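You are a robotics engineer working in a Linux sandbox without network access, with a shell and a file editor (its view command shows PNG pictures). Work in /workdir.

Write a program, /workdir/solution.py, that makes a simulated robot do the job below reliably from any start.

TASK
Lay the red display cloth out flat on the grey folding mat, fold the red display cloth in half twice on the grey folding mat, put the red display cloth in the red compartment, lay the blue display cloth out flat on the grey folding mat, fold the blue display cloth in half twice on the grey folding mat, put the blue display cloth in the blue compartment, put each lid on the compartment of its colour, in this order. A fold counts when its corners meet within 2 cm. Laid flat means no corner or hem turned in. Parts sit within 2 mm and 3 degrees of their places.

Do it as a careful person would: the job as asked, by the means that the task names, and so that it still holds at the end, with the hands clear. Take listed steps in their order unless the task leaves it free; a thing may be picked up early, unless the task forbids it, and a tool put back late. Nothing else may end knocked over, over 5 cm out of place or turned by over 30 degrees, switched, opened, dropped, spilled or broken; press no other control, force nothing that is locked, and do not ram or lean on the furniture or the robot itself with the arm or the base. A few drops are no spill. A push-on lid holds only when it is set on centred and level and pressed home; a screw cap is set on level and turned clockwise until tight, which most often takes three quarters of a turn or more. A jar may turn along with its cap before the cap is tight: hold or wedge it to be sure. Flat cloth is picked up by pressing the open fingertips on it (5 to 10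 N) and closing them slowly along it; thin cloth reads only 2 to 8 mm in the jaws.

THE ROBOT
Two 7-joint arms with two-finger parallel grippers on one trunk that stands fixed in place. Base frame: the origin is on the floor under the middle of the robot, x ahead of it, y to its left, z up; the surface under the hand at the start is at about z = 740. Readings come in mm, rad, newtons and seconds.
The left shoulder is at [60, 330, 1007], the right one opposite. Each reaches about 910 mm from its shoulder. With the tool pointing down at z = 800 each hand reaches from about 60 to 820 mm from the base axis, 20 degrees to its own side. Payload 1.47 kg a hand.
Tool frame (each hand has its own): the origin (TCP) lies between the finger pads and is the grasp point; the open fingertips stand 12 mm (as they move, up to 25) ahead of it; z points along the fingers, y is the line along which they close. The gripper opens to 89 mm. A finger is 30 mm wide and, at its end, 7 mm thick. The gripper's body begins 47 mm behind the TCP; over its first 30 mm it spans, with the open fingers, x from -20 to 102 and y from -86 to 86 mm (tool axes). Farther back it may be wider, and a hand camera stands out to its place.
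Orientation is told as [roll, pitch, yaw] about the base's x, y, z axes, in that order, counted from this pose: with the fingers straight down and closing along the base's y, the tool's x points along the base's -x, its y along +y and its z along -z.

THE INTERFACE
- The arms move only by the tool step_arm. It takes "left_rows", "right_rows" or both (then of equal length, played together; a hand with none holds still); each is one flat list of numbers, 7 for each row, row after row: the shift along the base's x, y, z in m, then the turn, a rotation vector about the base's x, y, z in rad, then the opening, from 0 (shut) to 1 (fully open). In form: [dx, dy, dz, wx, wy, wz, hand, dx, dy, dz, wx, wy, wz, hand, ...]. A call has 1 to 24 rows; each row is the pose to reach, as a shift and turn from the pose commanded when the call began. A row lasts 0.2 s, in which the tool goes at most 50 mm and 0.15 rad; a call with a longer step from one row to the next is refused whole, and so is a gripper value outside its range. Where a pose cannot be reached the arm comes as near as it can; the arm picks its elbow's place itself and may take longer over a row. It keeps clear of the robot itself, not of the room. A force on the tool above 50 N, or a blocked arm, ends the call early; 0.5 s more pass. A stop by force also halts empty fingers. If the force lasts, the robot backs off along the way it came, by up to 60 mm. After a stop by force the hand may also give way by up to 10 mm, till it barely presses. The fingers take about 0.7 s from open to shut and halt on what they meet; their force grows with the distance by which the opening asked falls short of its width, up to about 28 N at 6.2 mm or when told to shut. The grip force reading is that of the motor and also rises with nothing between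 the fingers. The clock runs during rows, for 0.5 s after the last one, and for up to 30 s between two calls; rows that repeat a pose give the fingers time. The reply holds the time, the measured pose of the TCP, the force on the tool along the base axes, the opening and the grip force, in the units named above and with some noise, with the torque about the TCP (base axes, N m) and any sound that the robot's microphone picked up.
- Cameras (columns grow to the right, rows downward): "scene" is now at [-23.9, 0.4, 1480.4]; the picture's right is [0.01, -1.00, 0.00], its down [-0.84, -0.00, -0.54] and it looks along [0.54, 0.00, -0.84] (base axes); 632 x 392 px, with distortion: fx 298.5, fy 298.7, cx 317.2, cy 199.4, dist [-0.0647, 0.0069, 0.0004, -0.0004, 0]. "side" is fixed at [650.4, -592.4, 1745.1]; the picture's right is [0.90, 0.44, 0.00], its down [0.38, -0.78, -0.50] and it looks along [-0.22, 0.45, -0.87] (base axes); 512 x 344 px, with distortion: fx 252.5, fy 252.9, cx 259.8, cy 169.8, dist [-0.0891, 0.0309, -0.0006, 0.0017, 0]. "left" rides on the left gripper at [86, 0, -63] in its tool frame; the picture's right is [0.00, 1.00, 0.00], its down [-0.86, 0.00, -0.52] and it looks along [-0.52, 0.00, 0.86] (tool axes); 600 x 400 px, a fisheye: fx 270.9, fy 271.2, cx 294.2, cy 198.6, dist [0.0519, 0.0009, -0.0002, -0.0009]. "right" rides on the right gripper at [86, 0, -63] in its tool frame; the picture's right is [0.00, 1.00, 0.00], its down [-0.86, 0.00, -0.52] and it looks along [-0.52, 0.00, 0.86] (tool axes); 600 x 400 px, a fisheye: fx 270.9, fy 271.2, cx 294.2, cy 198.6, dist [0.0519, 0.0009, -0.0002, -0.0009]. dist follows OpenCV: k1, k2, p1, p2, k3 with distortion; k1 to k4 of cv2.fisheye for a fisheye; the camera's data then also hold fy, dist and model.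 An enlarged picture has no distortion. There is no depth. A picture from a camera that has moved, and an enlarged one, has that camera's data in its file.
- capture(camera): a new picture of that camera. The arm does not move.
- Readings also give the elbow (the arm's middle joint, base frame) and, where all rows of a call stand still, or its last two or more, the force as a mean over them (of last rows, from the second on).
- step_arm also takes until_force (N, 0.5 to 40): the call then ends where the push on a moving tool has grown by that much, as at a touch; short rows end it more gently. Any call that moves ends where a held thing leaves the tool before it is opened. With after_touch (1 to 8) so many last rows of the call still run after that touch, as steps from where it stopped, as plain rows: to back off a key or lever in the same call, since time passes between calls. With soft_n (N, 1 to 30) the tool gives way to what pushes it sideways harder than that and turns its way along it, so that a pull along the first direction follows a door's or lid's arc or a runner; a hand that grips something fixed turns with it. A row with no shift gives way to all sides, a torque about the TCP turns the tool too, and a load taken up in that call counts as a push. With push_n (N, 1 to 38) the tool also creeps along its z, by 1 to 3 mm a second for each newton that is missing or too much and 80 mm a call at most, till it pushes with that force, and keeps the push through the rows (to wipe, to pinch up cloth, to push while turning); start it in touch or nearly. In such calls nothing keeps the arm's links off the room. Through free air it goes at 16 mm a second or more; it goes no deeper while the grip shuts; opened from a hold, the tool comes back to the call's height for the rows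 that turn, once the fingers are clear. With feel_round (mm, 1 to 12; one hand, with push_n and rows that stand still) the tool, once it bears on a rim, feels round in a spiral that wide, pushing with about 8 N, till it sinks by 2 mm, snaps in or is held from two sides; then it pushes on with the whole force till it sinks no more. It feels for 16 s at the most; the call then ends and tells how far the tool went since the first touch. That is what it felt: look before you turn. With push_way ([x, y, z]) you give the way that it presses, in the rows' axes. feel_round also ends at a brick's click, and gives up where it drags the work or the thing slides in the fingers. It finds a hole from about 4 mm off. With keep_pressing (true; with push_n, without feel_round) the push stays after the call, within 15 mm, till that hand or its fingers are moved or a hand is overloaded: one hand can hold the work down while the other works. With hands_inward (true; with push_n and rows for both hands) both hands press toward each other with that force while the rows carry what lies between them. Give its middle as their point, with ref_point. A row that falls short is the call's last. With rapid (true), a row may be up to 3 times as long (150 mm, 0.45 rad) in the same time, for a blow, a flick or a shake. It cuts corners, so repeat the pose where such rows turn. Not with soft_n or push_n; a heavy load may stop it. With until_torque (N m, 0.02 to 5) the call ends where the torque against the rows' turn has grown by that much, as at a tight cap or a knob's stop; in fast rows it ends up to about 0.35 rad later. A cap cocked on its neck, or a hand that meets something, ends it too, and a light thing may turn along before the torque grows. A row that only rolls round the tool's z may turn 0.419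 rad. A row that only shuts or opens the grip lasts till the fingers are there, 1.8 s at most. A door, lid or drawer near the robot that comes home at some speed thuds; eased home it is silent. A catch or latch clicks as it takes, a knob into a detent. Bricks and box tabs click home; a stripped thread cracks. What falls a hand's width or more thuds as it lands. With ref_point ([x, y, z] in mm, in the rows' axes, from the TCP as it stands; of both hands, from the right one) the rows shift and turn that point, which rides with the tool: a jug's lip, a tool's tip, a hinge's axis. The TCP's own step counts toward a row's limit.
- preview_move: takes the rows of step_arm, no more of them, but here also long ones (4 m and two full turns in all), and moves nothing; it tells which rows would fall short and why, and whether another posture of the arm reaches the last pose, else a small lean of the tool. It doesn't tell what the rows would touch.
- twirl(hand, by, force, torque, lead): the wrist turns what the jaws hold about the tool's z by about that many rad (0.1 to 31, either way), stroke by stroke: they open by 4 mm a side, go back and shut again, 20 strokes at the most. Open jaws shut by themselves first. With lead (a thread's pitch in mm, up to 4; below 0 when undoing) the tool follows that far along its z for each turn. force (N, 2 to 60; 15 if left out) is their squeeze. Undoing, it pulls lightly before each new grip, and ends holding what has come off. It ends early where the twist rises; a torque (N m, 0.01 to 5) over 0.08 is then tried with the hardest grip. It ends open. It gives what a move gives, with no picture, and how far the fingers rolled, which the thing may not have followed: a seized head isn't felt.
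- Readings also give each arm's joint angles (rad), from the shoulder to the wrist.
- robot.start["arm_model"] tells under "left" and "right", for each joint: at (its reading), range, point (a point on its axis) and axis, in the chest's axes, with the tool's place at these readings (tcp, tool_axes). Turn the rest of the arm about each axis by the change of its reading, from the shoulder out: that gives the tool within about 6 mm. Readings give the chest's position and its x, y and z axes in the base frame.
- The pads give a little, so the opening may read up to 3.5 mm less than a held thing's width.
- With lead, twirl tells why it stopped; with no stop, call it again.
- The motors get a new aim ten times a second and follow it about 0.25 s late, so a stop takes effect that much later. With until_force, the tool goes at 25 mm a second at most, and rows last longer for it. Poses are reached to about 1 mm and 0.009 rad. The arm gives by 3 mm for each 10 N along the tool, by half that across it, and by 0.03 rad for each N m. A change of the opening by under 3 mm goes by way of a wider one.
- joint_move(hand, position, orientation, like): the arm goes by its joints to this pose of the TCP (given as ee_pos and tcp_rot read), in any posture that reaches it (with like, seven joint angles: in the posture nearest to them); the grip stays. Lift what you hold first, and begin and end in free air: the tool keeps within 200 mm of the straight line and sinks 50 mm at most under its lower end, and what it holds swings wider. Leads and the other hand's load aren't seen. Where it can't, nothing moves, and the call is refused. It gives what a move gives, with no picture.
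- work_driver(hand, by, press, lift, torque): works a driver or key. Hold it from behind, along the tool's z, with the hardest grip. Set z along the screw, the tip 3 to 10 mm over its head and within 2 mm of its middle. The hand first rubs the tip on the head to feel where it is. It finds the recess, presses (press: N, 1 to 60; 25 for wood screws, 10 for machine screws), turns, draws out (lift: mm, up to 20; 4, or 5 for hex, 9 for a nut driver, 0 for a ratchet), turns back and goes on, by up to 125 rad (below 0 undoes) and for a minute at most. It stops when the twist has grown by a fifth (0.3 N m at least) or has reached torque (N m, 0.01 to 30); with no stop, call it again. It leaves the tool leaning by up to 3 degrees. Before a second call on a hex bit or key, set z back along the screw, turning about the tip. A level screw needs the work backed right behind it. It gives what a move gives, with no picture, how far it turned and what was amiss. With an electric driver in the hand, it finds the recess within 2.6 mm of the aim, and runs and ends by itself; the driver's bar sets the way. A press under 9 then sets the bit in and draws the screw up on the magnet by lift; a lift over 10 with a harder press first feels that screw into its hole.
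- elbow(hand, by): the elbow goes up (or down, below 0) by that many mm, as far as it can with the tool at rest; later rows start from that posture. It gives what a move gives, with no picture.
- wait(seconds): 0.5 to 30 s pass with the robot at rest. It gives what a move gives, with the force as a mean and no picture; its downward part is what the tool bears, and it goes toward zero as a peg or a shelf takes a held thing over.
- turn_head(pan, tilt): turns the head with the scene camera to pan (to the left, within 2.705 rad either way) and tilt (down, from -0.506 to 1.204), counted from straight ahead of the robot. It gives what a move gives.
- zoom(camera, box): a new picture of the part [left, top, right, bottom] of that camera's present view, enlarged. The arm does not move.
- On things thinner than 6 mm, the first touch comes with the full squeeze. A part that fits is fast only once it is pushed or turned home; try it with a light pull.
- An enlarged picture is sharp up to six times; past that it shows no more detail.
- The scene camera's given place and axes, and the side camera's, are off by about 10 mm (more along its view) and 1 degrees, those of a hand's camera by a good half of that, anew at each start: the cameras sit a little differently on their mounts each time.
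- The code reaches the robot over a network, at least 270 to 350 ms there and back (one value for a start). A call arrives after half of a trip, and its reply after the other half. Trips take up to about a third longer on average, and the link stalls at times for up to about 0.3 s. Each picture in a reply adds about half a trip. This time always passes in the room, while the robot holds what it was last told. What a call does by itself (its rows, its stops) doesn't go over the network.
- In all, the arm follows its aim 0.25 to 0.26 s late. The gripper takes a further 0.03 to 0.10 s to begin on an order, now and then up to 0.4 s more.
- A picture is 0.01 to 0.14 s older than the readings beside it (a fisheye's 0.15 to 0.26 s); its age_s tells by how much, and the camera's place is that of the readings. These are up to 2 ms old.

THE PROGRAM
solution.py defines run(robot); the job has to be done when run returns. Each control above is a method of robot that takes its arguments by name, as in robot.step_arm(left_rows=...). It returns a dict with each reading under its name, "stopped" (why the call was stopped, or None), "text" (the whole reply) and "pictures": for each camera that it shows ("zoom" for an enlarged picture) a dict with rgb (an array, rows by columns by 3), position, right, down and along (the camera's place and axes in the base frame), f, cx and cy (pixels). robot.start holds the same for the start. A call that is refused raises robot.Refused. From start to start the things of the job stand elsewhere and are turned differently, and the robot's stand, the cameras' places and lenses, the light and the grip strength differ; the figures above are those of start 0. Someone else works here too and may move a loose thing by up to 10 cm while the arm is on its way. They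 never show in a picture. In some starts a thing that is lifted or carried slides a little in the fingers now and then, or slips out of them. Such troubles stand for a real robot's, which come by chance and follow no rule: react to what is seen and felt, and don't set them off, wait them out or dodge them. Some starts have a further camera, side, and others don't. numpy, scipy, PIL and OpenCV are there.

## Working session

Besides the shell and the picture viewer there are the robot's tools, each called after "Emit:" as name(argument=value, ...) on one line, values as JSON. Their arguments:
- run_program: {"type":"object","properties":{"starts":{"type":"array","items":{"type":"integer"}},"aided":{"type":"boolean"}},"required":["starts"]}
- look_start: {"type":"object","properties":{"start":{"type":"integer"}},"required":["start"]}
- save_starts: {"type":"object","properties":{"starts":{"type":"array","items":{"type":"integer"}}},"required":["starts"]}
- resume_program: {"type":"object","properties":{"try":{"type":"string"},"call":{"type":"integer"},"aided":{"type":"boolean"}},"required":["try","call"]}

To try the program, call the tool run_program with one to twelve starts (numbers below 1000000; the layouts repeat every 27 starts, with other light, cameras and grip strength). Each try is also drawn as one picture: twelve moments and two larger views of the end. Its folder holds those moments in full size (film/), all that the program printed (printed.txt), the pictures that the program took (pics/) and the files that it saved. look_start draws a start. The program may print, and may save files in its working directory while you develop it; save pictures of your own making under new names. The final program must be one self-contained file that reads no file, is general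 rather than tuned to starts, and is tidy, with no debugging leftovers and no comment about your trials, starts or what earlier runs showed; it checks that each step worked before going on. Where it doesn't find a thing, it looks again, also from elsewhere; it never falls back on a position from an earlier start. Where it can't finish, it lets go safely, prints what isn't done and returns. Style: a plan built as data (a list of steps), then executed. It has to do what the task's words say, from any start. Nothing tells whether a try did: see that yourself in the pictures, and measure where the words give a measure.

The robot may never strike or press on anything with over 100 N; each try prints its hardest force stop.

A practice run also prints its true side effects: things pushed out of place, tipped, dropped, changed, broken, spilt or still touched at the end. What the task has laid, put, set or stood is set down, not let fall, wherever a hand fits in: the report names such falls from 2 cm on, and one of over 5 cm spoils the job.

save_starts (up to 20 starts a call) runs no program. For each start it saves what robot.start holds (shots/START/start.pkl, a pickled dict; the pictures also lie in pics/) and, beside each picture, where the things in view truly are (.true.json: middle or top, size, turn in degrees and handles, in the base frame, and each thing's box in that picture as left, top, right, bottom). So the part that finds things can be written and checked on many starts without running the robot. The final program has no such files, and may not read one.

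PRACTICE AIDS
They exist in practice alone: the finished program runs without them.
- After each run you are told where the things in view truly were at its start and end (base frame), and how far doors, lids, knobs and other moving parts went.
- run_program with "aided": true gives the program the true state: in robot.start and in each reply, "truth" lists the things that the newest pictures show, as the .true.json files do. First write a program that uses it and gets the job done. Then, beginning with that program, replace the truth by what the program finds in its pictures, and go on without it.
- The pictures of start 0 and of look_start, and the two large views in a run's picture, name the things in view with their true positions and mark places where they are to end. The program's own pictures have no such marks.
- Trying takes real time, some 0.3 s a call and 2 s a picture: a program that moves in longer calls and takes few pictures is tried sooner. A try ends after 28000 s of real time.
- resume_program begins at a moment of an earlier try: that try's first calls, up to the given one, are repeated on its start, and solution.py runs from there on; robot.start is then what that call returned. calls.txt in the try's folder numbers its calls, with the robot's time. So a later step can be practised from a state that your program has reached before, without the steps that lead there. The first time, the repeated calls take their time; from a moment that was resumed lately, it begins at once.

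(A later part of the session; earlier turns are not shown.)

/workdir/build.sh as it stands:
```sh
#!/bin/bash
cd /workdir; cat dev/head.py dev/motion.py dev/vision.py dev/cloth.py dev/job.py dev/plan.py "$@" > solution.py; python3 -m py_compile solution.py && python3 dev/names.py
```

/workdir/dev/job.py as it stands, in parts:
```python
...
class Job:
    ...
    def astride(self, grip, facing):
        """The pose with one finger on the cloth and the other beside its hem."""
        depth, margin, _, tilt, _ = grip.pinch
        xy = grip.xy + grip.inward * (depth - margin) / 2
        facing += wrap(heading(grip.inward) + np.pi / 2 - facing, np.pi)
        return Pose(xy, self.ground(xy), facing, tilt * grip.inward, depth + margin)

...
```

```bash
cd /workdir; cat dev/spy.py dev/exp12.py dev/exp14.py dev/mock.py; cat dev/story.py
```

```text
# ---------------- development harness ----------------
import time as _time, pickle as _pickle, os as _os, traceback as _tb, sys as _sys
cv2.setNumThreads(1);np.set_printoptions(precision=2,suppress=True,linewidth=200)
import signal as _signal, threading as _threading, builtins as _builtins
class Watchdog(BaseException): pass
def _alarm(*a): raise Watchdog()
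_log=open('log.txt','w')
def print(*a,**k): _builtins.print(*a,file=_log,flush=True)
class Spy:
    def __init__(s,robot,limit=900):
        _signal.signal(_signal.SIGALRM,_alarm);_signal.alarm(limit)
        t=_threading.Timer(limit+90,lambda:_os._exit(3));t.daemon=True;t.start()
        s._r=robot;s.start=robot.start;s.Refused=robot.Refused;s.n=0;s.truth={};s.t0=_time.time();s.last=robot.start;s._truth(robot.start);s.job=None
        try: s.id=int(_os.getcwd().split('start')[-1].split('_')[0])
        except Exception: s.id=0
    def _truth(s,o):
        t=o.get('truth',[])
        if isinstance(t,dict): t=t['things']
        for x in t: s.truth[x['name']]=x
        return t
    def __getattr__(s,name):
        def f(**k):
            try: o=getattr(s._r,name)(**k);s.n+=1
            except s.Refused as e: print('   REFUSED',name,e);raise
            opts={a:(round(b,2) if isinstance(b,float) else b) for a,b in k.items() if not a.endswith('_rows') and a not in('box','position','orientation','like')}
            fr=_sys._getframe(1);who=[]
            while fr and len(who)<2:
                if isinstance(fr.f_locals.get('self'),Job) and not fr.f_code.co_name.startswith(('<','_')): who.append(fr.f_code.co_name)
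                fr=fr.f_back
            who='<'.join(who)
            line='#%d %s %s%s r%.0f t%s'%(s.n,who,'' if name=='step_arm' else name,list(opts.values()) or '',_time.time()-s.t0,o.get('time_s',''))
            if 'left_ee_pos' in o:
                s.last=o
                for h in('left','right'):
                    if h+'_rows' in k or k.get('hand')==h:
                        line+=' | %s n%d %s F%s w%.1f g%.0f j%.1f,%.1f,%.1f,%.1f'%(h[0].upper(),len(k.get(h+'_rows',[]))//7,o[h+'_ee_pos'],[round(x) for x in o[h+'_ft_force']],o[h+'_grip_width'],o[h+'_grasp_force'],o[h+'_joint angles'][2],*o[h+'_joint angles'][4:])
                ex=[l for l in o['text'].split('\n') if not l.startswith(('left_','right_','chest','head','time_s','left joints','right joints'))]
                if ex: line+=' !! '+' / '.join(ex)
            print(line.replace(', ',','))
            if o.get('pictures'):
                tr=s._truth(o)
                for c,p in o['pictures'].items():
                    cam=k.get('camera','scene');j=s.job
                    cv2.imwrite('p%03d.png'%s.n,p['rgb'][:,:,::-1],[cv2.IMWRITE_PNG_COMPRESSION,1])
                    _pickle.dump(dict(pic={a:b for a,b in p.items() if a!='rgb'},cam=cam,who=who,truth=tr,mount=j and j.eyes.mount[cam],gains=j and j.eyes.gains[cam],mat=j and j.mat and j.mat.numbers(),box=j and j.box and j.box.numbers(),
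                                      reading={a:b for a,b in s.last.items() if a not in('pictures','truth','text')}),open('p%03d.pkl'%s.n,'wb'))
            return o
        return f
def _after(cls,name,fn):
    old=getattr(cls,name)
    def _new(self,*a,**k):
        r=old(self,*a,**k)
        try: fn(self,r,*a)
        except Exception: print(_tb.format_exc())
        return r
    setattr(cls,name,_new)
_looks=[]
def _save(): _pickle.dump(_looks,open('looks.pkl','wb'))
def _cl(self,c,colour,*a):
    t=self.robot.truth.get(colour+' display cloth',{});_looks.append(dict(n=self.robot.n,colour=colour,outline=c.outline,truth=t,grips={},step=_sys._getframe(2).f_code.co_name));_save()
    print('   CLOTH',colour,'spread %.2f'%c.spread,'sides',c.sides().round(),'cut',c.corners_cut().round(),'TRUE',t.get('lies_open'),t.get('top_z'),np.array(t.get('own_corners',[]),int).tolist())
_after(Job,'see_cloth',_cl)
_old_pinch=Job.pinch
def _pinch(self,grips,poses,*a,**k):
    if _looks: _looks[-1]['grips']={h:tuple(g[:2]) for h,g in grips.items()};_save()
    try: return _old_pinch(self,grips,poses,*a,**k)
    finally:
        if _looks: _looks[-1]['widths']={h:self.arms.width(h) for h in grips};_save()
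Job.pinch=_pinch
def _rel(self,name,key,spot):
    t=self.robot.truth.get(name)
    return (spot.xy.round(1),round(np.degrees(spot.yaw),1)) if not t else ('err',(spot.xy-t[key][:2]).round(1),round(np.degrees(wrap(spot.yaw-np.radians(t['yaw']),np.pi/2)),1))
_after(Eyes,'calibrate',lambda self,r,*a:print('   CAL',*_rel(self,'grey folding mat','top',r[0]),np.round(r[1],2),{c:(m*[1,1,1,1e3,1e3,1e3]).round(1).tolist() for c,m in self.mount.items()}))
_after(Job,'survey',lambda self,r,*a:print('   HEIGHT',self.arms.height_error))
_after(Job,'see_box',lambda self,r,*a:print('   BOX',*_rel(self,'cloth box','centre',self.box)))
_after(Job,'see_lid',lambda self,r,c,*a:print('   LID',*_rel(self,c+' box lid','centre',r)))
def _lf(self,r,*a):
    t=_spy[0].truth.get(self.colour+' box lid')
    if _sys._getframe(2).f_code.co_name!='find_lid': print('   LIDFIT',r.middle.round(1),'tilt %.1f seen %.2f'%(np.degrees(r.tilt),r.seen),t and ('err',(r.middle-t['centre']+[0,0,4]).round(1),round(float(np.degrees(wrap(r.yaw-np.radians(t['yaw']),np.pi/2))),1),t['tilt']))
_spy=[]
_after(Lid,'fit',_lf)
_after(Job,'__init__',lambda self,r,robot:_spy.append(robot))
_after(Block,'fit',lambda self,r,v,s,*a:_sys._getframe(2).f_code.co_name in('box_stands','see_box') and print('   BOXFIT',(r[0].numbers()-s.numbers()).round(2),round(r[1],2)))
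_after(Job,'__init__',lambda self,r,robot:setattr(robot,'job',self))
_old_fc=find_corner
def find_corner(view,colour,near,*a):
    p=_old_fc(view,colour,near,*a);t=_spy[0].truth.get(colour+' display cloth',{})
    print('   CORNER',near.round(),p.round(),'TRUE',np.array(t.get('own_corners',[]),int).tolist());return p
def trace(*names):
    def after(self,res,*a):
        fr=_sys._getframe(1)
        while fr and fr.f_code.co_name not in names: fr=fr.f_back
        if not fr: return
        r=self.robot;h=min(HANDS,key=lambda h:self.pose[h].z);o=r._r.zoom(camera=h,box=[134,50,454,370]);r._truth(o);r.k=vars(r).get('k',0)+1
        cv2.imwrite('t%03d.png'%r.k,o['pictures']['zoom']['rgb'][:,:,::-1])
        print('   TRACE%d'%r.k,fr.f_code.co_name[:4],*('%s%d,%d,%d w%.1f'%(h[0],*m.xy,m.z-MAT_Z,m.opening) for h in HANDS for m in[self.measured(h)] if m.z<930),'|',*('%d,%d,%d'%(x,y,z-MAT_Z) for x,y,z in r.truth[(_looks[-1]['colour'])+' display cloth']['own_corners']))
    _after(Arms,'play',after)
def _kind(name,k):
    old=getattr(Cloth,name)
    def _new(self,*a):
        r=old(self,*a)
        for g in r: _kinds[id(g[0].xy)]=(k,g)
        return r
    setattr(Cloth,name,_new)
_kinds={}
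for _n,_k in(('side_pairs','S'),('triangle_pairs','t'),('hem_pairs','h'),('head_and_tail_pairs','d'),('single_grips','s')): _kind(_n,_k)
def _fts(self,r,*a): _looks[-1]['kind']=[_kinds[id(g.xy)][0] for g in r[0].values() if id(g.xy) in _kinds][0]
_after(Job,'first_to_suit',_fts)
def _flat(self,r,*a): _looks[-1]['flat']=True;_save()
_after(Job,'lay_flat',_flat)
def snap(j,tag):
    r=j.robot;h=min(HANDS,key=lambda h:j.arms.pose[h].z);r.zoom(camera=h,box=[134,50,454,370]);t=r.truth[_looks[-1]['colour']+' display cloth']
    print('   SNAP',(tag,r.n,_looks[-1]['colour'],t['own_corners'],t['top_z'],j.arms.width(h)))
def _run(robot,run=run):
    PLAN[:]=[s._replace(action=getattr(Job,s.action.__name__,s.action)) for s in PLAN];run(robot)
def _gap(self,g,view,corner,z,hidden):
    r=_spy[0];t=r.truth.get(_looks[-1]['colour']+' display cloth',{})
    print('   GAP',(r.n,_looks[-1]['colour'],'four' if self.spread<.4 else 'half%d'%corner,z,round(float(pdist(g).max()),1),self.sides().round().tolist(),t.get('own_corners')))
    print('   LAYERS',g.round().astype(int).tolist())
_after(Cloth,'layers',_gap)
def run(robot):
    r=Spy(robot,2100)
    try: _run(r)
    except BaseException: print(_tb.format_exc()[-900:])
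import glob as _glob
def restore(r,d,n):
    j=Job(r)
    for f in sorted(_glob.glob(d+'/p[0-9]*.pkl')):
        if int(f[-7:-4])<=n:
            o=_pickle.load(open(f,'rb'));j.eyes.mount[o['cam']]=o['mount'];j.eyes.gains[o['cam']]=o['gains']
    j.mat=Spot(*o['mat']);j.box=Spot(*o['box']);j.work=Spot(*j.mat.at(np.clip(j.mat.local((480, 0)), (-46, -12), (35, 5))), j.mat.yaw)
    j.arms.height_error=dict.fromkeys(HANDS,-.65);j.arms.take_bearings(HANDS);return j
def run(robot):
    if robot.start['time_s']>1:
        r=Spy(robot,200);j=restore(r,'/workdir/runs/041_start13',186)
        try: j.strip_fingers();j.see_cloth('red',j.mat.xy)
        except BaseException: print(_tb.format_exc()[-900:])
        return
    r=Spy(robot,2400);k=[r.id]
    def again(j,c):
        global PRESSED_SIDE
        k[0]+=1;PRESSED_SIDE=(NEAR,RIGHT)[k[0]%2];print('   VARIANT near','RxxN'[PRESSED_SIDE]);j.fold_again(c)
    _after(Job,'stroke',lambda j,res,*a:_sys._getframe(3).f_code.co_name=='quarter' and snap(j,'str'))
    PLAN[:]=[s._replace(action={'fold_again':again}.get(s.action.__name__,s.action)) for s in PLAN]
    try: _run(r)
    except BaseException: print(_tb.format_exc()[-900:])
import pickle,sys,traceback
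exec(''.join(open(f'/workdir/dev/{n}.py').read() for n in('head','motion','vision','cloth','job','plan')))
class Fake:
    class Refused(Exception): pass
    def __init__(s,k):
        s.start=pickle.load(open(f'/workdir/shots/{k}/start.pkl','rb'));s.r=dict(s.start);s.rot={h:Rotation.from_euler('y',np.pi) for h in HANDS};s.rows=0
    def step_arm(s,**k):
        s.r=dict(s.r,stopped=None,text='')
        for h in HANDS:
            if h+'_rows' in k:
                R=np.reshape(k[h+'_rows'],(-1,7));assert len(R)<=24
                P=np.vstack([np.zeros(7),R]);assert np.linalg.norm(np.diff(P[:,:3],axis=0),axis=1).max()<=.05*(3 if k.get('rapid') else 1)
                row=R[min(1,len(R)-1)] if 'until_force' in k else R[-1]
                if 'until_force' in k: s.r['stopped']='force'
                s.r[h+'_ee_pos']=list(np.add(s.r[h+'_ee_pos'],row[:3]*1e3));s.rot[h]=Rotation.from_rotvec(row[3:6])*s.rot[h]
                s.r[h+'_tcp_rot']=list((s.rot[h]*Rotation.from_euler('y',-np.pi)).as_euler('xyz'));s.r[h+'_grip_width']=max(s.w,row[6]*89)
        s.rows+=len(R);return s.r
    w=2.2
    def joint_move(s,**k): return s.r
    def turn_head(s,**k): return s.r
    def wait(s,**k): return s.r
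    def capture(s,camera): return {'pictures':{camera:s.start['pictures'][camera]}}
    def zoom(s,camera,box): return {'pictures':{'zoom':s.start['pictures'][camera]}}
def rect(c,a,b):
    P=c+np.array([[-a,-b],[a,-b],[a,b],[-a,b],[-a,-b]])/2
    return Cloth(np.vstack([np.linspace(p,q,200,endpoint=False) for p,q in zip(P,P[1:])]))
find_corner=lambda v,c,near,*o:near
if __name__=='__main__':
  import time
  Cloth.layers=lambda *a:np.eye(2)
  for m in[(440,86),(490,-64),(640,86),(640,36),(590,-64),(440,-114),(540,-14)]:
    r=Fake(0);j=Job(r);j.mat=Spot(*m,0);j.box=Spot(m[0]-15,m[1]-283,0);j.work=Spot(*j.mat.at(np.clip(j.mat.local((480, 0)), (-46, -12), (35, 5))),0)
    def sc(colour,near=None,radius=215,**k):
        j.view=j.look_down(j.work.xy if near is None else near,radius,**k);j.cloth=nxt;j.cloth_outline[colour]=nxt.outline;return nxt
    j.see_cloth=sc;j.see_box=lambda hand='right':j.look_down(j.box.xy,230,hand,380,j.facing_along(hand,j.box.xy,np.pi/2));j.box_stands=lambda a:False
    find_box=lambda *a:(j.box,1);find_packet=lambda v,c,p:rect(p.xy,128,128).outline
    try:
        nxt=rect(j.mat.at((50,150)),120,150);j.pull_aside('blue')
        nxt=rect(j.work.xy,250,250);sc('red');t=time.time();g=j.first_to_suit(nxt.pairs([],[.5]));print('%.1fs'%(time.time()-t),g[0]['right'].xy.round(),end='');nxt.single_grips([]);j.pinch(*g);j.spread_out();j.lay_flat('red');j.smooth_corners(nxt)
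        nxt=rect(j.work.xy+(42,0),124,250);j.fold_once('red')
        r.w=10
        with suppress(Setback): j.quarter('red',TWO_LAYERS,*nxt.corners())
        r.w=3;nxt=rect(j.work.xy+(42,62),124,124);j.fold_again('red');j.stow('red');j.cloth_outline['blue']=nxt.outline;j.stow('blue');j.strip_fingers();r.w=2;exec('with suppress(Setback): j.take_packet()');j.take_out('red');j.take_out('blue');j.withdraw();print(m,'ok',r.rows)
    except Exception: print(m,traceback.format_exc()[-700:])
import os,sys,re,numpy as np
from scipy.spatial.distance import pdist
short={'the cloth is not in the fingers':'miss','the hem has bunched up in the fingers':'BUNCH'}
for d in sys.argv[1:]:
    print(d.split('start')[-1],end=':');order=None;n=0;lay=near=True
    for l in open(d+'/log.txt'):
        if l[0]=='#': n=int(l.split()[0][1:])
        if l.startswith('   CLOTH'):
            sides=l[l.index('sides')+6:l.index('cut')].replace('.','')
            if '[[' in l: last=np.array(eval(l[l.index('[['):]))
        if l.startswith('Done: lay'): order=[np.argmax(last[:,:2]@v) for v in((1,1),(-1,1),(-1,-1),(1,-1))];print('\n  %s%d'%(l.split()[3][0],n),end=' ');lay=False;seen=0
        off=lambda c:'|'.join('%d,%d,%d'%tuple(c[i]-c[0]) for i in(1,2,3))
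        if l.startswith('   GAP'):
            _,col,who,z,g,s,c=eval(l[7:]);last=np.array(c);c=last[order]
            if who=='half1': print('R%.0f(%d,%d,%d)'%(g,*c[2]-c[3]),end=' ')
            elif who=='half2': print('L%.0f(%d,%d,%d)'%(g,*c[1]-c[0]),end=' ')
            else:
                if z>745 and near: c=c@[[0,-1,0],[1,0,0],[0,0,1]]
                seen+=1;print('%s%.0f:%.0f/%.0f'%('B' if z>745 else 'M',g,pdist(c[:,:2]).max(),pdist(c).max())+('[%s]'%off(c) if seen!=2 else ''),end=' ')
        if l.startswith('   VARIANT'): print(''.join(l.split()[2:]),end=' ')
        if l.startswith('   SNAP') and os.environ.get('S'): t=eval(l[8:]);c=np.array(t[3])[order];print('(%d,%d,%d)(%d,%d,%d)'%(*c[2]-c[3],*c[1]-c[0]) if t[0]=='relh' else 'wall[%s]'%off(c@[[0,-1,0],[1,0,0],[0,0,1]]) if t[0]=='wall' else '%s[%s]'%(t[0],off(np.array(t[3])[order]).split('|',1)[1]),end=' ')
        if l.startswith('Trying') and not(lay and 'not in the' in l): t=l[14:].strip()[:-1];print('<%s>'%short.get(t,t[:60]),end=' ')
        if l.startswith('Could'):
            t=l.split(': ',1)[1].strip();lay=True;c=last[order] if order else None
            print('X%d'%n,'' if 'apart' in t else 'half %s R(%d,%d,%d) L(%d,%d,%d)'%(sides,*c[2]-c[3],*c[1]-c[0]) if 'in half' in t else 'four '+sides+off(c) if 'in four' in t else t[:70],end=' ')
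        if l.startswith('Done: put'): print('OK',end=' ')
        if re.match(r'(?!TypeError: _gap)\w*Error|Not done: put the blue lid',l): print(l.strip()[:60],end=' ')
    print()
```

```bash
cd /workdir; sed -i 's/depth, margin, _, tilt, _ = grip.pinch/depth, margin, _, tilt, *_ = grip.pinch/' dev/job.py; timeout 500 python3 dev/mock.py; cat dev/cloth.py
```

```text
0.0s [600. -36.](440, 86) ok 1202
0.0s [ 605. -169.](490, -64) ok 1276
0.1s [469. -36.](640, 86) ok 1206
0.1s [719. -86.](640, 36) ok 1211
0.0s [ 669. -169.](590, -64) ok 1263
0.0s [ 600. -219.](440, -114) ok 1252
0.0s [ 619. -119.](540, -14) ok 1264


# ---------------------------------------------------------------- reading a cloth's shape

# A pinch begins with one finger depth mm in from the grip's point and the other margin mm out from it, the first one
# higher by tilt. They meet at the outer finger (meet 0), which draws the top layer along, or at the inner one (meet 1).
# step is how far they close in a row; in steps under 4 mm they get time to settle, and the hem bunches up less.
Pinch = namedtuple("Pinch", "depth margin meet tilt last_tilt step")
HEM, PLEAT = Pinch(24, 8, 0.0, 0.03, 0.04, 4.6), Pinch(19, 19, 0.5, 0.0, 0.0, 4.0)
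TWO_LAYERS, FOUR_LAYERS = Pinch(40, 8, 1.0, 0.035, 0.08, 3.7), Pinch(34, 8, 1.0, 0.03, 0.05, 4.7)
Grip = namedtuple("Grip", "xy inward pinch", defaults=[HEM])
Tip = namedtuple("Tip", "index xy angle bluntness")
RIGHT, FAR, NEAR = 0, 1, 3
FAR_RIGHT, FAR_LEFT, NEAR_LEFT = 1, 2, 3


def deeper(pinch, misses):
    return pinch._replace(depth=pinch.depth + 4 * misses, margin=pinch.margin + 3 * misses)


class Cloth:
    """A cloth as seen from above: its outline, anticlockwise with a point for every mm, and the tips on it."""

    def __init__(self, outline):
        points = gaussian_filter1d(outline, 1.2, axis=0, mode="wrap")
        area = cv2.contourArea(points.astype(np.float32), True)
        points = np.vstack([points, points[:1]])[::1 if area > 0 else -1]
        along = np.r_[0, np.cumsum(np.linalg.norm(np.diff(points, axis=0), axis=1))]
        self.outline = np.stack([np.interp(np.arange(along[-1]), along, values) for values in points.T], axis=1)
        self.spread = abs(area) / CLOTH_SIDE ** 2
        self.middle, self.yaw = self.outline.mean(axis=0), wrap(enclosing(self.outline)[0].yaw, np.pi / 2)
        coarse, fine = self.angles(0, 14), self.angles(0, 5)
        wide = self.angles(5, 30)
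        indices = np.flatnonzero((coarse == minimum_filter1d(coarse, 25, mode="wrap")) & (coarse < 150))
        self.tips = [Tip(k, self.outline[k], wide[k], fine[k]) for k in indices]

    def point(self, index):
        return self.outline[np.asarray(index) % len(self.outline)]

    def angles(self, near, far):
        """The inner angle, in degrees, between the stretches of outline on either side of each point."""
        k = np.arange(len(self.outline))
        ahead, behind = ((self.point(k + way * far) - self.point(k + way * near)) @ [1, 1j] for way in (1, -1))
        return np.degrees(np.angle(behind * ahead.conj()) + 0.6) % 360 - np.degrees(0.6)

    def bulges(self, first, length):
        """How far the outline stands out of, and falls back from, the chord over a stretch of it."""
        points = self.point(first + np.sign(length) * np.arange(abs(length) + 1))
        inward = (points - points[0]) @ across(unit(points[-1] - points[0])) * np.sign(length)
        return -inward.min(), inward.max()

    def straight_run(self, tip, way):
        return next((run for run in range(20, 260, 4) if max(self.bulges(tip.index + 3 * way, way * run)) > 4), 260)

    def grip(self, tip, way, along=15):
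        """A grip on the hem, so far from the tip along the outline (way is 1 or -1)."""
        k = tip.index + way * int(along)
        return Grip(self.point(k), way * across(unit(self.point(k + 16 * way) - self.point(k - 10 * way))))

    def edge_grip(self, xy, inward, pinch):
        """A grip where a finger that comes in along the line through xy meets the cloth."""
        in_line = self.outline[np.abs((self.outline - xy) @ across(inward)) < FINGER_WIDTH / 2]
        return Grip(xy + inward * ((in_line - xy) @ inward).min(), inward, pinch)

    def side_grip(self, side, along, pinch=HEM):
        """A grip on a side of the cloth, so far from its first corner (or back from its second one, below zero)."""
        first, second = np.roll(self.corners(), -side, axis=0)[:2]
        hem = unit(second - first)
        return self.edge_grip((first if along > 0 else second) + along * hem, across(hem), pinch)

    def extremes(self):
        """The indices of the four outermost points: near right, far right, far left, near left."""
        return [int(np.argmax(self.outline @ towards(self.yaw + np.pi / 4 * k))) for k in (-3, -1, 1, 3)]

    def corners(self):
        """Where the sides would meet at the four outermost points if no corner were bent."""
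        return np.array([squared_corner(self.point(k + np.arange(-40, 41)), self.yaw, self.point(k) - self.middle)
                         for k in self.extremes()])

    def sides(self):
        """The lengths of the right, far, left and near side."""
        return np.linalg.norm(np.roll(self.corners(), -1, axis=0) - self.corners(), axis=1)

    def corners_cut(self):
        """How much is missing at each corner."""
        return cdist(self.corners(), self.outline).min(axis=1)

    def layers(self, view, corner, z, hidden):
        """Where the layers' own corners lie, counted from one of the four corners: those in view and those known to be hidden."""
        point = self.corners()[corner]
        axes = np.array([axis * np.sign(axis @ (self.middle - point)) for axis in Spot(0, 0, self.yaw).axes])
        close = self.outline[np.linalg.norm(self.outline - point, axis=1) < 60]
        outermost = [close[np.argmin(close @ axes.T @ towards(angle))] for angle in (0.4, np.pi / 2 - 0.4)]
        insets = [max(0.0, innermost_hem(view, point, along, inward, z)) for inward, along in permutations(axes)]
        return np.array([*outermost, point + insets @ axes, *(xy for xy in hidden if distance(xy, point) < 60)]) - point

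    def lies_open(self):
        return self.spread > 0.95 and self.sides().min() > 0.94 * CLOTH_SIDE

    def lies_flat(self, slack=0.0):
        return (self.spread > 0.99 - slack / 400 and self.sides().min() > CLOTH_SIDE - 4 - slack
                and self.corners_cut().max() < 7 + slack)

    def lies_halved(self):
        return 0.46 < self.spread < 0.56 and (np.abs(self.sides() - [127, 258, 127, 258]) < [8, 12, 8, 12]).all()

    def lies_quartered(self):
        return 0.22 < self.spread < 0.31 and (np.abs(self.sides() - 122) < 24).all()

    def pairs(self, let_go, spreads):
        """Pairs of grips, the best first, given where the cloth was let go and its spreads before the last two-handed moves."""
        no_gain = bool(spreads) and self.spread < spreads[-1] + 0.03 and len(let_go) == 2
        stalled = len(spreads) > 2 and self.spread < min(spreads[-3] + 0.05, 0.9)
        hems = [] if stalled else self.hem_pairs(let_go, no_gain)
        options = self.side_pairs() if self.spread > 0.93 else []
        options += hems if self.spread > 0.54 else []
        options += self.side_pairs()[:1] if self.spread > 0.78 and not stalled else []
        options += self.triangle_pairs(let_go) if 0 < len(spreads) < 4 and len(let_go) == 2 and self.spread < 0.65 else []
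        options += hems if self.spread > 0.4 and spreads else []
        return options + (self.head_and_tail_pairs(let_go) if len(let_go) == 1 else [])

    def side_pairs(self):
        """Grips for a cloth that lies open. Taken by its far side it is turned over, so tucked-under corners come on top."""
        along = 15 + 1.4 * np.maximum(self.corners_cut() - 4, 0)
        right, far, left, near = ((self.side_grip(side, along[side]), self.side_grip(side, -along[side - 3])) for side in range(4))
        round_the_corner = [(right[1], far[1]), (right[1], left[0])]
        return [far, *round_the_corner, near] if along[1:3].max() > 19 else [far, near, *round_the_corner]

    def triangle_pairs(self, let_go):
        """Grips for a cloth that was held by opposite corners: one of these, and the corner that hung lowest."""
        ends = [min(self.tips, key=lambda tip: distance(tip.xy, xy)) for xy in let_go]
        upward = across(unit(ends[1].xy - ends[0].xy))
        apex = max(self.tips, key=lambda tip: abs((tip.xy - ends[0].xy) @ upward) - 0.3 * tip.angle)
        if distance(ends[0].xy, ends[1].xy) < 1.15 * CLOTH_SIDE or apex.angle > 135 or abs((apex.xy - ends[0].xy) @ upward) < 95:
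            return []
        options = []
        for end in ends:
            way = 1 if (apex.index - end.index) % len(self.outline) < len(self.outline) / 2 else -1
            options += [(100 * (top == way) + 20 * (foot != way) - self.straight_run(apex, -way) / 4 + end.bluntness,
                         (self.grip(end, foot, 22), self.grip(apex, top, 12))) for top, foot in product((1, -1), repeat=2)]
        return [grips for _, grips in sorted(options, key=lambda option: option[0])]

    def hem_pairs(self, let_go, fresh):
        """Pairs of grips at what may be the two ends of one hem, the likeliest first; if fresh, not the pair just let go."""
        options = []
        for a, b in permutations(self.tips, 2):
            length, span = (b.index - a.index) % len(self.outline), distance(a.xy, b.xy)
            if not 0.74 * CLOTH_SIDE < span < 1.04 * CLOTH_SIDE or length > 1.3 * CLOTH_SIDE:
                continue
            out, back = self.bulges(a.index, length)
            doubt = max(0, 0.96 * CLOTH_SIDE - span) / 25 + max(0, span - CLOTH_SIDE) / 5 + max(0, out - 6) / 10 + max(0, back - 8) / 20
            for tip in (a, b):
                doubt += max(0, tip.angle - 96) / 10 + max(0, 82 - tip.angle) / 40 + max(0, tip.bluntness - 125) / 25
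            used = sum(any(distance(tip.xy, xy) < 45 for xy in let_go) for tip in (a, b))
            doubt += 0.4 * used
            if doubt < 3 and not (fresh and used == 2):
                options += [(doubt + 0.8 * (first == second), (self.grip(a, first), self.grip(b, second)))
                            for first, second in ((1, -1), (1, 1), (-1, -1))]
        return [grips for _, grips in sorted(options, key=lambda option: option[0])]

    def head_and_tail_pairs(self, let_go):
        """Grips for a cloth that was dragged out by one point. Its tail is a free corner; stretched between the head
        and the hem beside that corner, the cloth keeps just one fold, which leaves a whole hem uncovered."""
        tail = max(self.tips, key=lambda tip: distance(tip.xy, let_go[0]))
        head = max(self.tips, key=lambda tip: distance(tip.xy, tail.xy))
        length = distance(head.xy, tail.xy)
        if length < 1.08 * CLOTH_SIDE:
            return []
        run, way = max((self.straight_run(tail, way), way) for way in (1, -1))
        free = length > 1.22 * CLOTH_SIDE and 65 < tail.angle < 115 and run > 60
        return [(self.grip(head, side, 18), self.grip(tail, way, along))
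                for along in (min(run - 28, 58) if free else 15, 30) for side in (-way, way)]

    def single_grips(self, shunned):
        """Grips at the tips, first at those that are most like a free corner and away from the shunned places."""
        def doubt(tip):
            return (max(tip.angle, 70) + tip.bluntness - 0.3 * distance(tip.xy, self.middle)
                    + 80 * any(distance(tip.xy, xy) < 45 for xy in shunned))

        return [(self.grip(tip, pick((1, -1), key=lambda way: (self.straight_run(tip, way), way)), along),)
                for along, pick in ((17, max), (17, min), (55, max)) for tip in sorted(self.tips, key=doubt)]
```

```bash
cd /workdir; cp dev/job.py dev/job_044.py; ./build.sh dev/spy.py dev/exp12.py dev/exp14.py; python3 -c "import ast;ast.parse(open('solution.py').read())"; python3 -m pyflakes solution.py 2>/dev/null | head
```

```text
(no output)
```

Emit:
run_program(starts=[3,7,8,9,10,11,13,15,16,18,21,23], aided=true)

```text
start 3: the program ran to its end; ended at 1276 s after 385 calls; force stops 0; side effects: display cloth red is still touched; picture: runs/044_start3/film.png
truly, at the start (base frame, mm): red display cloth middle [576.0, 318.0, 758.0], its own corners [[615.0, 292.0, 742.0], [563.0, 242.0, 741.0], [526.0, 226.0, 741.0], [557.0, 434.0, 742.0]], 32% lying open; grey folding mat top [640.0, 36.0, 742.0], turned -90.0 degrees; red compartment top [537.0, -247.0, 746.0], turned -90.0 degrees; blue display cloth middle [762.0, 299.0, 765.0], its own corners [[738.0, 319.0, 741.0], [751.0, 379.0, 761.0], [799.0, 397.0, 741.0], [715.0, 245.0, 796.0]], 17% lying open; blue compartment top [713.0, -247.0, 746.0], turned -90.0 degrees; red box lid middle [779.0, -524.0, 756.0], turned -88.0 degrees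; blue box lid middle [535.0, -494.0, 756.0], turned -101.0 degrees; cloth box middle [625.0, -247.0, 762.0], turned -90.0 degrees
truly, at the end (base frame, mm): red display cloth middle [525.0, 87.0, 747.0], its own corners [[475.0, 259.0, 752.0], [611.0, 78.0, 755.0], [463.0, -90.0, 743.0], [583.0, 82.0, 755.0]], 50% lying open; grey folding mat top [640.0, 36.0, 742.0], turned -90.0 degrees; red compartment top [537.0, -247.0, 746.0], turned -90.0 degrees; blue display cloth middle [764.0, 299.0, 763.0], its own corners [[738.0, 319.0, 741.0], [751.0, 379.0, 760.0], [799.0, 397.0, 741.0], [728.0, 242.0, 795.0]], 18% lying open; blue compartment top [713.0, -247.0, 746.0], turned -90.0 degrees; red box lid middle [779.0, -524.0, 756.0], turned -88.0 degrees; blue box lid middle [535.0, -494.0, 756.0], turned -101.0 degrees; cloth box middle [625.0, -247.0, 762.0], turned -90.0 degrees

start 7: the program ran to its end; ended at 1284 s after 406 calls; force stops 0; side effects: display cloth red is still touched; picture: runs/044_start7/film.png
truly, at the start (base frame, mm): red display cloth middle [454.0, 285.0, 757.0], its own corners [[509.0, 307.0, 748.0], [535.0, 261.0, 749.0], [439.0, 168.0, 742.0], [398.0, 334.0, 750.0]], 28% lying open; grey folding mat top [590.0, -14.0, 742.0], turned -90.0 degrees; red compartment top [487.0, -297.0, 746.0], turned -90.0 degrees; blue display cloth middle [695.0, 297.0, 760.0], its own corners [[644.0, 315.0, 743.0], [667.0, 377.0, 751.0], [770.0, 373.0, 742.0], [736.0, 212.0, 741.0]], 28% lying open; blue compartment top [663.0, -297.0, 746.0], turned -90.0 degrees; red box lid middle [759.0, -505.0, 756.0], turned -95.0 degrees; blue box lid middle [522.0, -520.0, 756.0], turned -79.0 degrees
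truly, at the end (base frame, mm): red display cloth middle [525.0, -2.0, 745.0], its own corners [[407.0, -124.0, 755.0], [422.0, 114.0, 743.0], [655.0, 125.0, 743.0], [647.0, -128.0, 750.0]], 94% lying open; grey folding mat top [590.0, -14.0, 742.0], turned -90.0 degrees; red compartment top [487.0, -297.0, 746.0], turned -90.0 degrees; blue display cloth middle [695.0, 297.0, 760.0], its own corners [[644.0, 315.0, 743.0], [667.0, 377.0, 751.0], [770.0, 373.0, 742.0], [736.0, 212.0, 741.0]], 28% lying open; blue compartment top [663.0, -297.0, 746.0], turned -90.0 degrees; red box lid middle [759.0, -505.0, 756.0], turned -95.0 degrees; blue box lid middle [522.0, -520.0, 756.0], turned -79.0 degrees; cloth box middle [575.0, -297.0, 762.0], turned -90.0 degrees

start 8: the program ran to its end; ended at 1304 s after 401 calls; force stops 1, the hardest at 50 N; side effects: display cloth red is still touched; picture: runs/044_start8/film.png
truly, at the start (base frame, mm): red display cloth middle [420.0, 334.0, 761.0], its own corners [[449.0, 319.0, 741.0], [434.0, 247.0, 756.0], [401.0, 236.0, 741.0], [439.0, 408.0, 762.0]], 19% lying open; grey folding mat top [540.0, -14.0, 742.0], turned -90.0 degrees; red compartment top [437.0, -297.0, 746.0], turned -90.0 degrees; blue display cloth middle [668.0, 295.0, 758.0], its own corners [[646.0, 317.0, 741.0], [655.0, 373.0, 747.0], [772.0, 362.0, 741.0], [613.0, 233.0, 745.0]], 24% lying open; blue compartment top [613.0, -297.0, 746.0], turned -90.0 degrees; red box lid middle [806.0, -534.0, 756.0], turned -162.0 degrees; blue box lid middle [564.0, -531.0, 756.0], turned 160.0 degrees; cloth box middle [525.0, -297.0, 762.0], turned -90.0 degrees
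truly, at the end (base frame, mm): red display cloth middle [486.0, -38.0, 982.0], its own corners [[540.0, -77.0, 936.0], [496.0, 131.0, 1022.0], [472.0, 12.0, 865.0], [460.0, -157.0, 969.0]], 20% lying open; grey folding mat top [540.0, -14.0, 742.0], turned -90.0 degrees; red compartment top [437.0, -297.0, 746.0], turned -90.0 degrees; blue display cloth middle [668.0, 295.0, 758.0], its own corners [[646.0, 317.0, 741.0], [655.0, 373.0, 747.0], [772.0, 362.0, 741.0], [613.0, 233.0, 745.0]], 24% lying open; blue compartment top [613.0, -297.0, 746.0], turned -90.0 degrees; red box lid middle [806.0, -534.0, 756.0], turned -162.0 degrees; blue box lid middle [564.0, -531.0, 756.0], turned 160.0 degrees; cloth box middle [525.0, -297.0, 762.0], turned -90.0 degrees

start 9: the program ran to its end; ended at 1261 s after 403 calls; force stops 0; side effects: display cloth red is still touched; picture: runs/044_start9/film.png
truly, at the start (base frame, mm): red display cloth middle [417.0, 254.0, 755.0], its own corners [[449.0, 237.0, 741.0], [437.0, 177.0, 758.0], [389.0, 124.0, 743.0], [356.0, 360.0, 743.0]], 34% lying open; grey folding mat top [490.0, -14.0, 742.0], turned -90.0 degrees; red compartment top [387.0, -297.0, 746.0], turned -90.0 degrees; blue display cloth middle [643.0, 305.0, 761.0], its own corners [[624.0, 321.0, 742.0], [636.0, 374.0, 752.0], [738.0, 352.0, 741.0], [569.0, 344.0, 741.0]], 22% lying open; blue compartment top [563.0, -297.0, 746.0], turned -90.0 degrees; red box lid middle [639.0, -571.0, 756.0], turned -20.0 degrees; blue box lid middle [406.0, -557.0, 756.0], turned -89.0 degrees; cloth box middle [475.0, -297.0, 762.0], turned -90.0 degrees
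truly, at the end (base frame, mm): red display cloth middle [474.0, -24.0, 913.0], its own corners [[444.0, -149.0, 798.0], [482.0, 78.0, 798.0], [481.0, 95.0, 1028.0], [490.0, -124.0, 1000.0]], 10% lying open; grey folding mat top [490.0, -14.0, 742.0], turned -90.0 degrees; red compartment top [387.0, -297.0, 746.0], turned -90.0 degrees; blue display cloth middle [643.0, 305.0, 761.0], its own corners [[624.0, 321.0, 742.0], [636.0, 374.0, 752.0], [738.0, 352.0, 741.0], [569.0, 344.0, 741.0]], 22% lying open; blue compartment top [563.0, -297.0, 746.0], turned -90.0 degrees; red box lid middle [639.0, -571.0, 756.0], turned -20.0 degrees; blue box lid middle [406.0, -557.0, 756.0], turned -89.0 degrees; cloth box middle [475.0, -297.0, 762.0], turned -90.0 degrees

start 10: the program ran to its end; ended at 1195 s after 361 calls; force stops 0; side effects: display cloth red is still touched; picture: runs/044_start10/film.png
truly, at the start (base frame, mm): red display cloth middle [549.0, 368.0, 761.0], its own corners [[581.0, 350.0, 742.0], [617.0, 303.0, 763.0], [580.0, 278.0, 741.0], [485.0, 436.0, 741.0]], 24% lying open; grey folding mat top [640.0, 86.0, 742.0], turned -90.0 degrees; red compartment top [537.0, -197.0, 746.0], turned -90.0 degrees; blue display cloth middle [738.0, 389.0, 758.0], its own corners [[718.0, 401.0, 741.0], [737.0, 468.0, 758.0], [784.0, 468.0, 741.0], [662.0, 401.0, 741.0]], 22% lying open; blue compartment top [713.0, -197.0, 746.0], turned -90.0 degrees; red box lid middle [790.0, -476.0, 756.0], turned 94.0 degrees; blue box lid middle [559.0, -431.0, 756.0], turned -129.0 degrees; cloth box middle [625.0, -197.0, 762.0], turned -90.0 degrees
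truly, at the end (base frame, mm): red display cloth middle [612.0, 60.0, 747.0], its own corners [[520.0, 193.0, 757.0], [481.0, -32.0, 748.0], [698.0, 3.0, 778.0], [705.0, 105.0, 745.0]], 76% lying open; grey folding mat top [640.0, 86.0, 742.0], turned -90.0 degrees; red compartment top [537.0, -197.0, 746.0], turned -90.0 degrees; blue display cloth middle [738.0, 389.0, 758.0], its own corners [[718.0, 401.0, 741.0], [737.0, 468.0, 758.0], [784.0, 468.0, 741.0], [662.0, 401.0, 741.0]], 22% lying open; blue compartment top [713.0, -197.0, 746.0], turned -90.0 degrees; red box lid middle [790.0, -476.0, 756.0], turned 94.0 degrees; blue box lid middle [559.0, -431.0, 756.0], turned -129.0 degrees; cloth box middle [625.0, -197.0, 762.0], turned -90.0 degrees

start 11: the program ran to its end; ended at 1342 s after 450 calls; force stops 0; side effects: none; picture: runs/044_start11/film.png
truly, at the start (base frame, mm): red display cloth middle [579.0, 381.0, 758.0], its own corners [[613.0, 343.0, 741.0], [596.0, 282.0, 759.0], [541.0, 286.0, 750.0], [571.0, 484.0, 741.0]], 28% lying open; grey folding mat top [640.0, 86.0, 742.0], turned -90.0 degrees; red compartment top [537.0, -197.0, 746.0], turned -90.0 degrees; blue display cloth middle [735.0, 377.0, 758.0], its own corners [[704.0, 401.0, 741.0], [723.0, 464.0, 761.0], [769.0, 482.0, 741.0], [707.0, 312.0, 779.0]], 23% lying open; blue compartment top [713.0, -197.0, 746.0], turned -90.0 degrees; red box lid middle [813.0, -427.0, 756.0], turned 150.0 degrees; blue box lid middle [564.0, -412.0, 756.0], turned -86.0 degrees; cloth box middle [625.0, -197.0, 762.0], turned -90.0 degrees
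truly, at the end (base frame, mm): red display cloth middle [605.0, 63.0, 745.0], its own corners [[728.0, -69.0, 747.0], [731.0, 180.0, 750.0], [481.0, 198.0, 743.0], [480.0, -46.0, 743.0]], 94% lying open; grey folding mat top [640.0, 86.0, 742.0], turned -90.0 degrees; red compartment top [537.0, -197.0, 746.0], turned -90.0 degrees; blue display cloth middle [735.0, 377.0, 758.0], its own corners [[704.0, 401.0, 741.0], [723.0, 464.0, 761.0], [769.0, 482.0, 741.0], [707.0, 312.0, 779.0]], 23% lying open; blue compartment top [713.0, -197.0, 746.0], turned -90.0 degrees; red box lid middle [813.0, -427.0, 756.0], turned 150.0 degrees; blue box lid middle [564.0, -412.0, 756.0], turned -86.0 degrees; cloth box middle [625.0, -197.0, 762.0], turned -90.0 degrees

start 13: the program ran to its end; ended at 1332 s after 436 calls; force stops 1, the hardest at 50 N; side effects: none; picture: runs/044_start13/film.png
truly, at the start (base frame, mm): red display cloth middle [338.0, 441.0, 758.0], its own corners [[365.0, 408.0, 742.0], [362.0, 349.0, 763.0], [270.0, 352.0, 741.0], [387.0, 505.0, 770.0]], 25% lying open; grey folding mat top [440.0, 86.0, 742.0], turned -90.0 degrees; red compartment top [337.0, -197.0, 746.0], turned -90.0 degrees; blue display cloth middle [533.0, 361.0, 759.0], its own corners [[490.0, 376.0, 741.0], [501.0, 442.0, 751.0], [634.0, 409.0, 741.0], [497.0, 300.0, 772.0]], 25% lying open; blue compartment top [513.0, -197.0, 746.0], turned -90.0 degrees; red box lid middle [587.0, -450.0, 756.0], turned -159.0 degrees; blue box lid middle [343.0, -453.0, 756.0], turned -101.0 degrees; cloth box middle [425.0, -197.0, 762.0], turned -90.0 degrees
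truly, at the end (base frame, mm): red display cloth middle [329.0, -197.0, 752.0], its own corners [[265.0, -137.0, 747.0], [266.0, -141.0, 754.0], [266.0, -141.0, 760.0], [277.0, -141.0, 756.0]], 24% lying open; grey folding mat top [440.0, 86.0, 742.0], turned -90.0 degrees; red compartment top [337.0, -197.0, 746.0], turned -90.0 degrees; blue display cloth middle [444.0, -337.0, 751.0], its own corners [[495.0, -418.0, 759.0], [581.0, -333.0, 741.0], [410.0, -459.0, 751.0], [287.0, -295.0, 741.0]], 43% lying open; blue compartment top [513.0, -197.0, 746.0], turned -90.0 degrees; red box lid middle [587.0, -450.0, 756.0], turned -159.0 degrees; blue box lid middle [343.0, -453.0, 756.0], turned -101.0 degrees; cloth box middle [425.0, -197.0, 762.0], turned -90.0 degrees

start 15: the program ran to its end; ended at 1255 s after 407 calls; force stops 0; side effects: none; picture: runs/044_start15/film.png
truly, at the start (base frame, mm): red display cloth middle [397.0, 218.0, 761.0], its own corners [[424.0, 198.0, 742.0], [425.0, 138.0, 756.0], [377.0, 118.0, 741.0], [437.0, 291.0, 757.0]], 20% lying open; grey folding mat top [490.0, -114.0, 742.0], turned -90.0 degrees; red compartment top [387.0, -397.0, 746.0], turned -90.0 degrees; blue display cloth middle [642.0, 162.0, 759.0], its own corners [[616.0, 171.0, 741.0], [613.0, 230.0, 754.0], [667.0, 276.0, 741.0], [570.0, 146.0, 741.0]], 22% lying open; blue compartment top [563.0, -397.0, 746.0], turned -90.0 degrees; red box lid middle [649.0, -645.0, 756.0], turned 65.0 degrees; blue box lid middle [428.0, -663.0, 756.0], turned -87.0 degrees; cloth box middle [475.0, -397.0, 762.0], turned -90.0 degrees
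truly, at the end (base frame, mm): red display cloth middle [522.0, -24.0, 748.0], its own corners [[577.0, 30.0, 743.0], [581.0, 26.0, 743.0], [581.0, 47.0, 752.0], [581.0, 45.0, 743.0]], 28% lying open; grey folding mat top [490.0, -114.0, 742.0], turned -90.0 degrees; red compartment top [387.0, -397.0, 746.0], turned -90.0 degrees; blue display cloth middle [642.0, 162.0, 759.0], its own corners [[616.0, 171.0, 741.0], [613.0, 230.0, 754.0], [667.0, 276.0, 741.0], [570.0, 146.0, 741.0]], 22% lying open; blue compartment top [563.0, -397.0, 746.0], turned -90.0 degrees; red box lid middle [649.0, -645.0, 756.0], turned 65.0 degrees; blue box lid middle [428.0, -663.0, 756.0], turned -87.0 degrees; cloth box middle [475.0, -397.0, 762.0], turned -90.0 degrees

start 16: the program ran to its end; ended at 1367 s after 385 calls; force stops 0; side effects: none; picture: runs/044_start16/film.png
truly, at the start (base frame, mm): red display cloth middle [462.0, 241.0, 759.0], its own corners [[509.0, 236.0, 741.0], [540.0, 183.0, 757.0], [453.0, 124.0, 741.0], [427.0, 334.0, 741.0]], 28% lying open; grey folding mat top [590.0, -64.0, 742.0], turned -90.0 degrees; red compartment top [487.0, -347.0, 746.0], turned -90.0 degrees; blue display cloth middle [649.0, 244.0, 758.0], its own corners [[614.0, 265.0, 742.0], [635.0, 327.0, 758.0], [721.0, 331.0, 745.0], [661.0, 171.0, 741.0]], 26% lying open; blue compartment top [663.0, -347.0, 746.0], turned -90.0 degrees; red box lid middle [779.0, -602.0, 756.0], turned 19.0 degrees; blue box lid middle [484.0, -591.0, 756.0], turned -32.0 degrees
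truly, at the end (base frame, mm): red display cloth middle [555.0, -60.0, 744.0], its own corners [[428.0, 67.0, 743.0], [429.0, -185.0, 751.0], [676.0, -185.0, 752.0], [653.0, 39.0, 749.0]], 97% lying open; grey folding mat top [590.0, -64.0, 742.0], turned -90.0 degrees; red compartment top [487.0, -347.0, 746.0], turned -90.0 degrees; blue display cloth middle [649.0, 244.0, 758.0], its own corners [[614.0, 265.0, 742.0], [635.0, 327.0, 758.0], [721.0, 331.0, 745.0], [661.0, 171.0, 741.0]], 26% lying open; blue compartment top [663.0, -347.0, 746.0], turned -90.0 degrees; red box lid middle [779.0, -602.0, 756.0], turned 19.0 degrees; blue box lid middle [484.0, -591.0, 756.0], turned -32.0 degrees; cloth box middle [575.0, -347.0, 762.0], turned -90.0 degrees

start 18: the program ran to its end; ended at 1230 s after 425 calls; force stops 0; side effects: display cloth red is still touched; picture: runs/044_start18/film.png
truly, at the start (base frame, mm): red display cloth middle [462.0, 351.0, 759.0], its own corners [[506.0, 355.0, 741.0], [528.0, 284.0, 757.0], [473.0, 246.0, 745.0], [397.0, 425.0, 741.0]], 26% lying open; grey folding mat top [540.0, 86.0, 742.0], turned -90.0 degrees; red compartment top [437.0, -197.0, 746.0], turned -90.0 degrees; blue display cloth middle [688.0, 412.0, 762.0], its own corners [[668.0, 452.0, 743.0], [703.0, 501.0, 751.0], [792.0, 429.0, 746.0], [609.0, 372.0, 741.0]], 24% lying open; blue compartment top [613.0, -197.0, 746.0], turned -90.0 degrees; red box lid middle [737.0, -422.0, 756.0], turned 176.0 degrees; blue box lid middle [501.0, -450.0, 756.0], turned 88.0 degrees; cloth box middle [525.0, -197.0, 762.0], turned -90.0 degrees
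truly, at the end (base frame, mm): red display cloth middle [427.0, 31.0, 752.0], its own corners [[574.0, -34.0, 755.0], [385.0, -21.0, 760.0], [363.0, 181.0, 766.0], [362.0, -40.0, 743.0]], 39% lying open; grey folding mat top [540.0, 86.0, 742.0], turned -90.0 degrees; red compartment top [437.0, -197.0, 746.0], turned -90.0 degrees; blue display cloth middle [688.0, 412.0, 762.0], its own corners [[668.0, 452.0, 743.0], [703.0, 501.0, 751.0], [792.0, 429.0, 746.0], [609.0, 372.0, 741.0]], 24% lying open; blue compartment top [613.0, -197.0, 746.0], turned -90.0 degrees; red box lid middle [737.0, -422.0, 756.0], turned 176.0 degrees; blue box lid middle [501.0, -450.0, 756.0], turned 88.0 degrees; cloth box middle [525.0, -197.0, 762.0], turned -90.0 degrees

start 21: the program ran to its end; ended at 1209 s after 375 calls; force stops 0; side effects: display cloth red is still touched; picture: runs/044_start21/film.png
truly, at the start (base frame, mm): red display cloth middle [392.0, 355.0, 758.0], its own corners [[424.0, 346.0, 742.0], [423.0, 289.0, 756.0], [372.0, 255.0, 742.0], [464.0, 330.0, 741.0]], 23% lying open; grey folding mat top [490.0, 36.0, 742.0], turned -90.0 degrees; red compartment top [387.0, -247.0, 746.0], turned -90.0 degrees; blue display cloth middle [587.0, 355.0, 760.0], its own corners [[551.0, 379.0, 742.0], [561.0, 431.0, 746.0], [706.0, 412.0, 741.0], [522.0, 333.0, 759.0]], 22% lying open; blue compartment top [563.0, -247.0, 746.0], turned -90.0 degrees; red box lid middle [633.0, -472.0, 756.0], turned 165.0 degrees; blue box lid middle [393.0, -470.0, 756.0], turned -87.0 degrees; cloth box middle [475.0, -247.0, 762.0], turned -90.0 degrees
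truly, at the end (base frame, mm): red display cloth middle [483.0, 29.0, 920.0], its own corners [[455.0, -69.0, 788.0], [480.0, -87.0, 1037.0], [481.0, 143.0, 1033.0], [479.0, 131.0, 812.0]], 11% lying open; grey folding mat top [490.0, 36.0, 742.0], turned -90.0 degrees; red compartment top [387.0, -247.0, 746.0], turned -90.0 degrees; blue display cloth middle [587.0, 355.0, 760.0], its own corners [[551.0, 379.0, 742.0], [561.0, 431.0, 746.0], [706.0, 412.0, 741.0], [522.0, 333.0, 759.0]], 22% lying open; blue compartment top [563.0, -247.0, 746.0], turned -90.0 degrees; red box lid middle [633.0, -472.0, 756.0], turned 165.0 degrees; blue box lid middle [393.0, -470.0, 756.0], turned -87.0 degrees; cloth box middle [475.0, -247.0, 762.0], turned -90.0 degrees

start 23: the program ran to its end; ended at 1236 s after 385 calls; force stops 0; side effects: display cloth red is still touched; picture: runs/044_start23/film.png
truly, at the start (base frame, mm): red display cloth middle [488.0, 346.0, 759.0], its own corners [[534.0, 367.0, 743.0], [565.0, 317.0, 757.0], [537.0, 248.0, 742.0], [451.0, 401.0, 753.0]], 24% lying open; grey folding mat top [590.0, 36.0, 742.0], turned -90.0 degrees; red compartment top [487.0, -247.0, 746.0], turned -90.0 degrees; blue display cloth middle [718.0, 358.0, 765.0], its own corners [[712.0, 383.0, 741.0], [752.0, 433.0, 757.0], [788.0, 413.0, 741.0], [647.0, 351.0, 741.0]], 18% lying open; blue compartment top [663.0, -247.0, 746.0], turned -90.0 degrees; red box lid middle [744.0, -499.0, 756.0], turned 115.0 degrees; blue box lid middle [492.0, -483.0, 756.0], turned 121.0 degrees; cloth box middle [575.0, -247.0, 762.0], turned -90.0 degrees
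truly, at the end (base frame, mm): red display cloth middle [512.0, 78.0, 750.0], its own corners [[586.0, 140.0, 743.0], [471.0, 213.0, 755.0], [502.0, 118.0, 748.0], [553.0, -74.0, 770.0]], 40% lying open; grey folding mat top [590.0, 36.0, 742.0], turned -90.0 degrees; red compartment top [487.0, -247.0, 746.0], turned -90.0 degrees; blue display cloth middle [718.0, 358.0, 765.0], its own corners [[712.0, 383.0, 741.0], [752.0, 433.0, 757.0], [788.0, 413.0, 741.0], [647.0, 351.0, 741.0]], 18% lying open; blue compartment top [663.0, -247.0, 746.0], turned -90.0 degrees; red box lid middle [744.0, -499.0, 756.0], turned 115.0 degrees; blue box lid middle [492.0, -483.0, 756.0], turned 121.0 degrees; cloth box middle [575.0, -247.0, 762.0], turned -90.0 degrees
```

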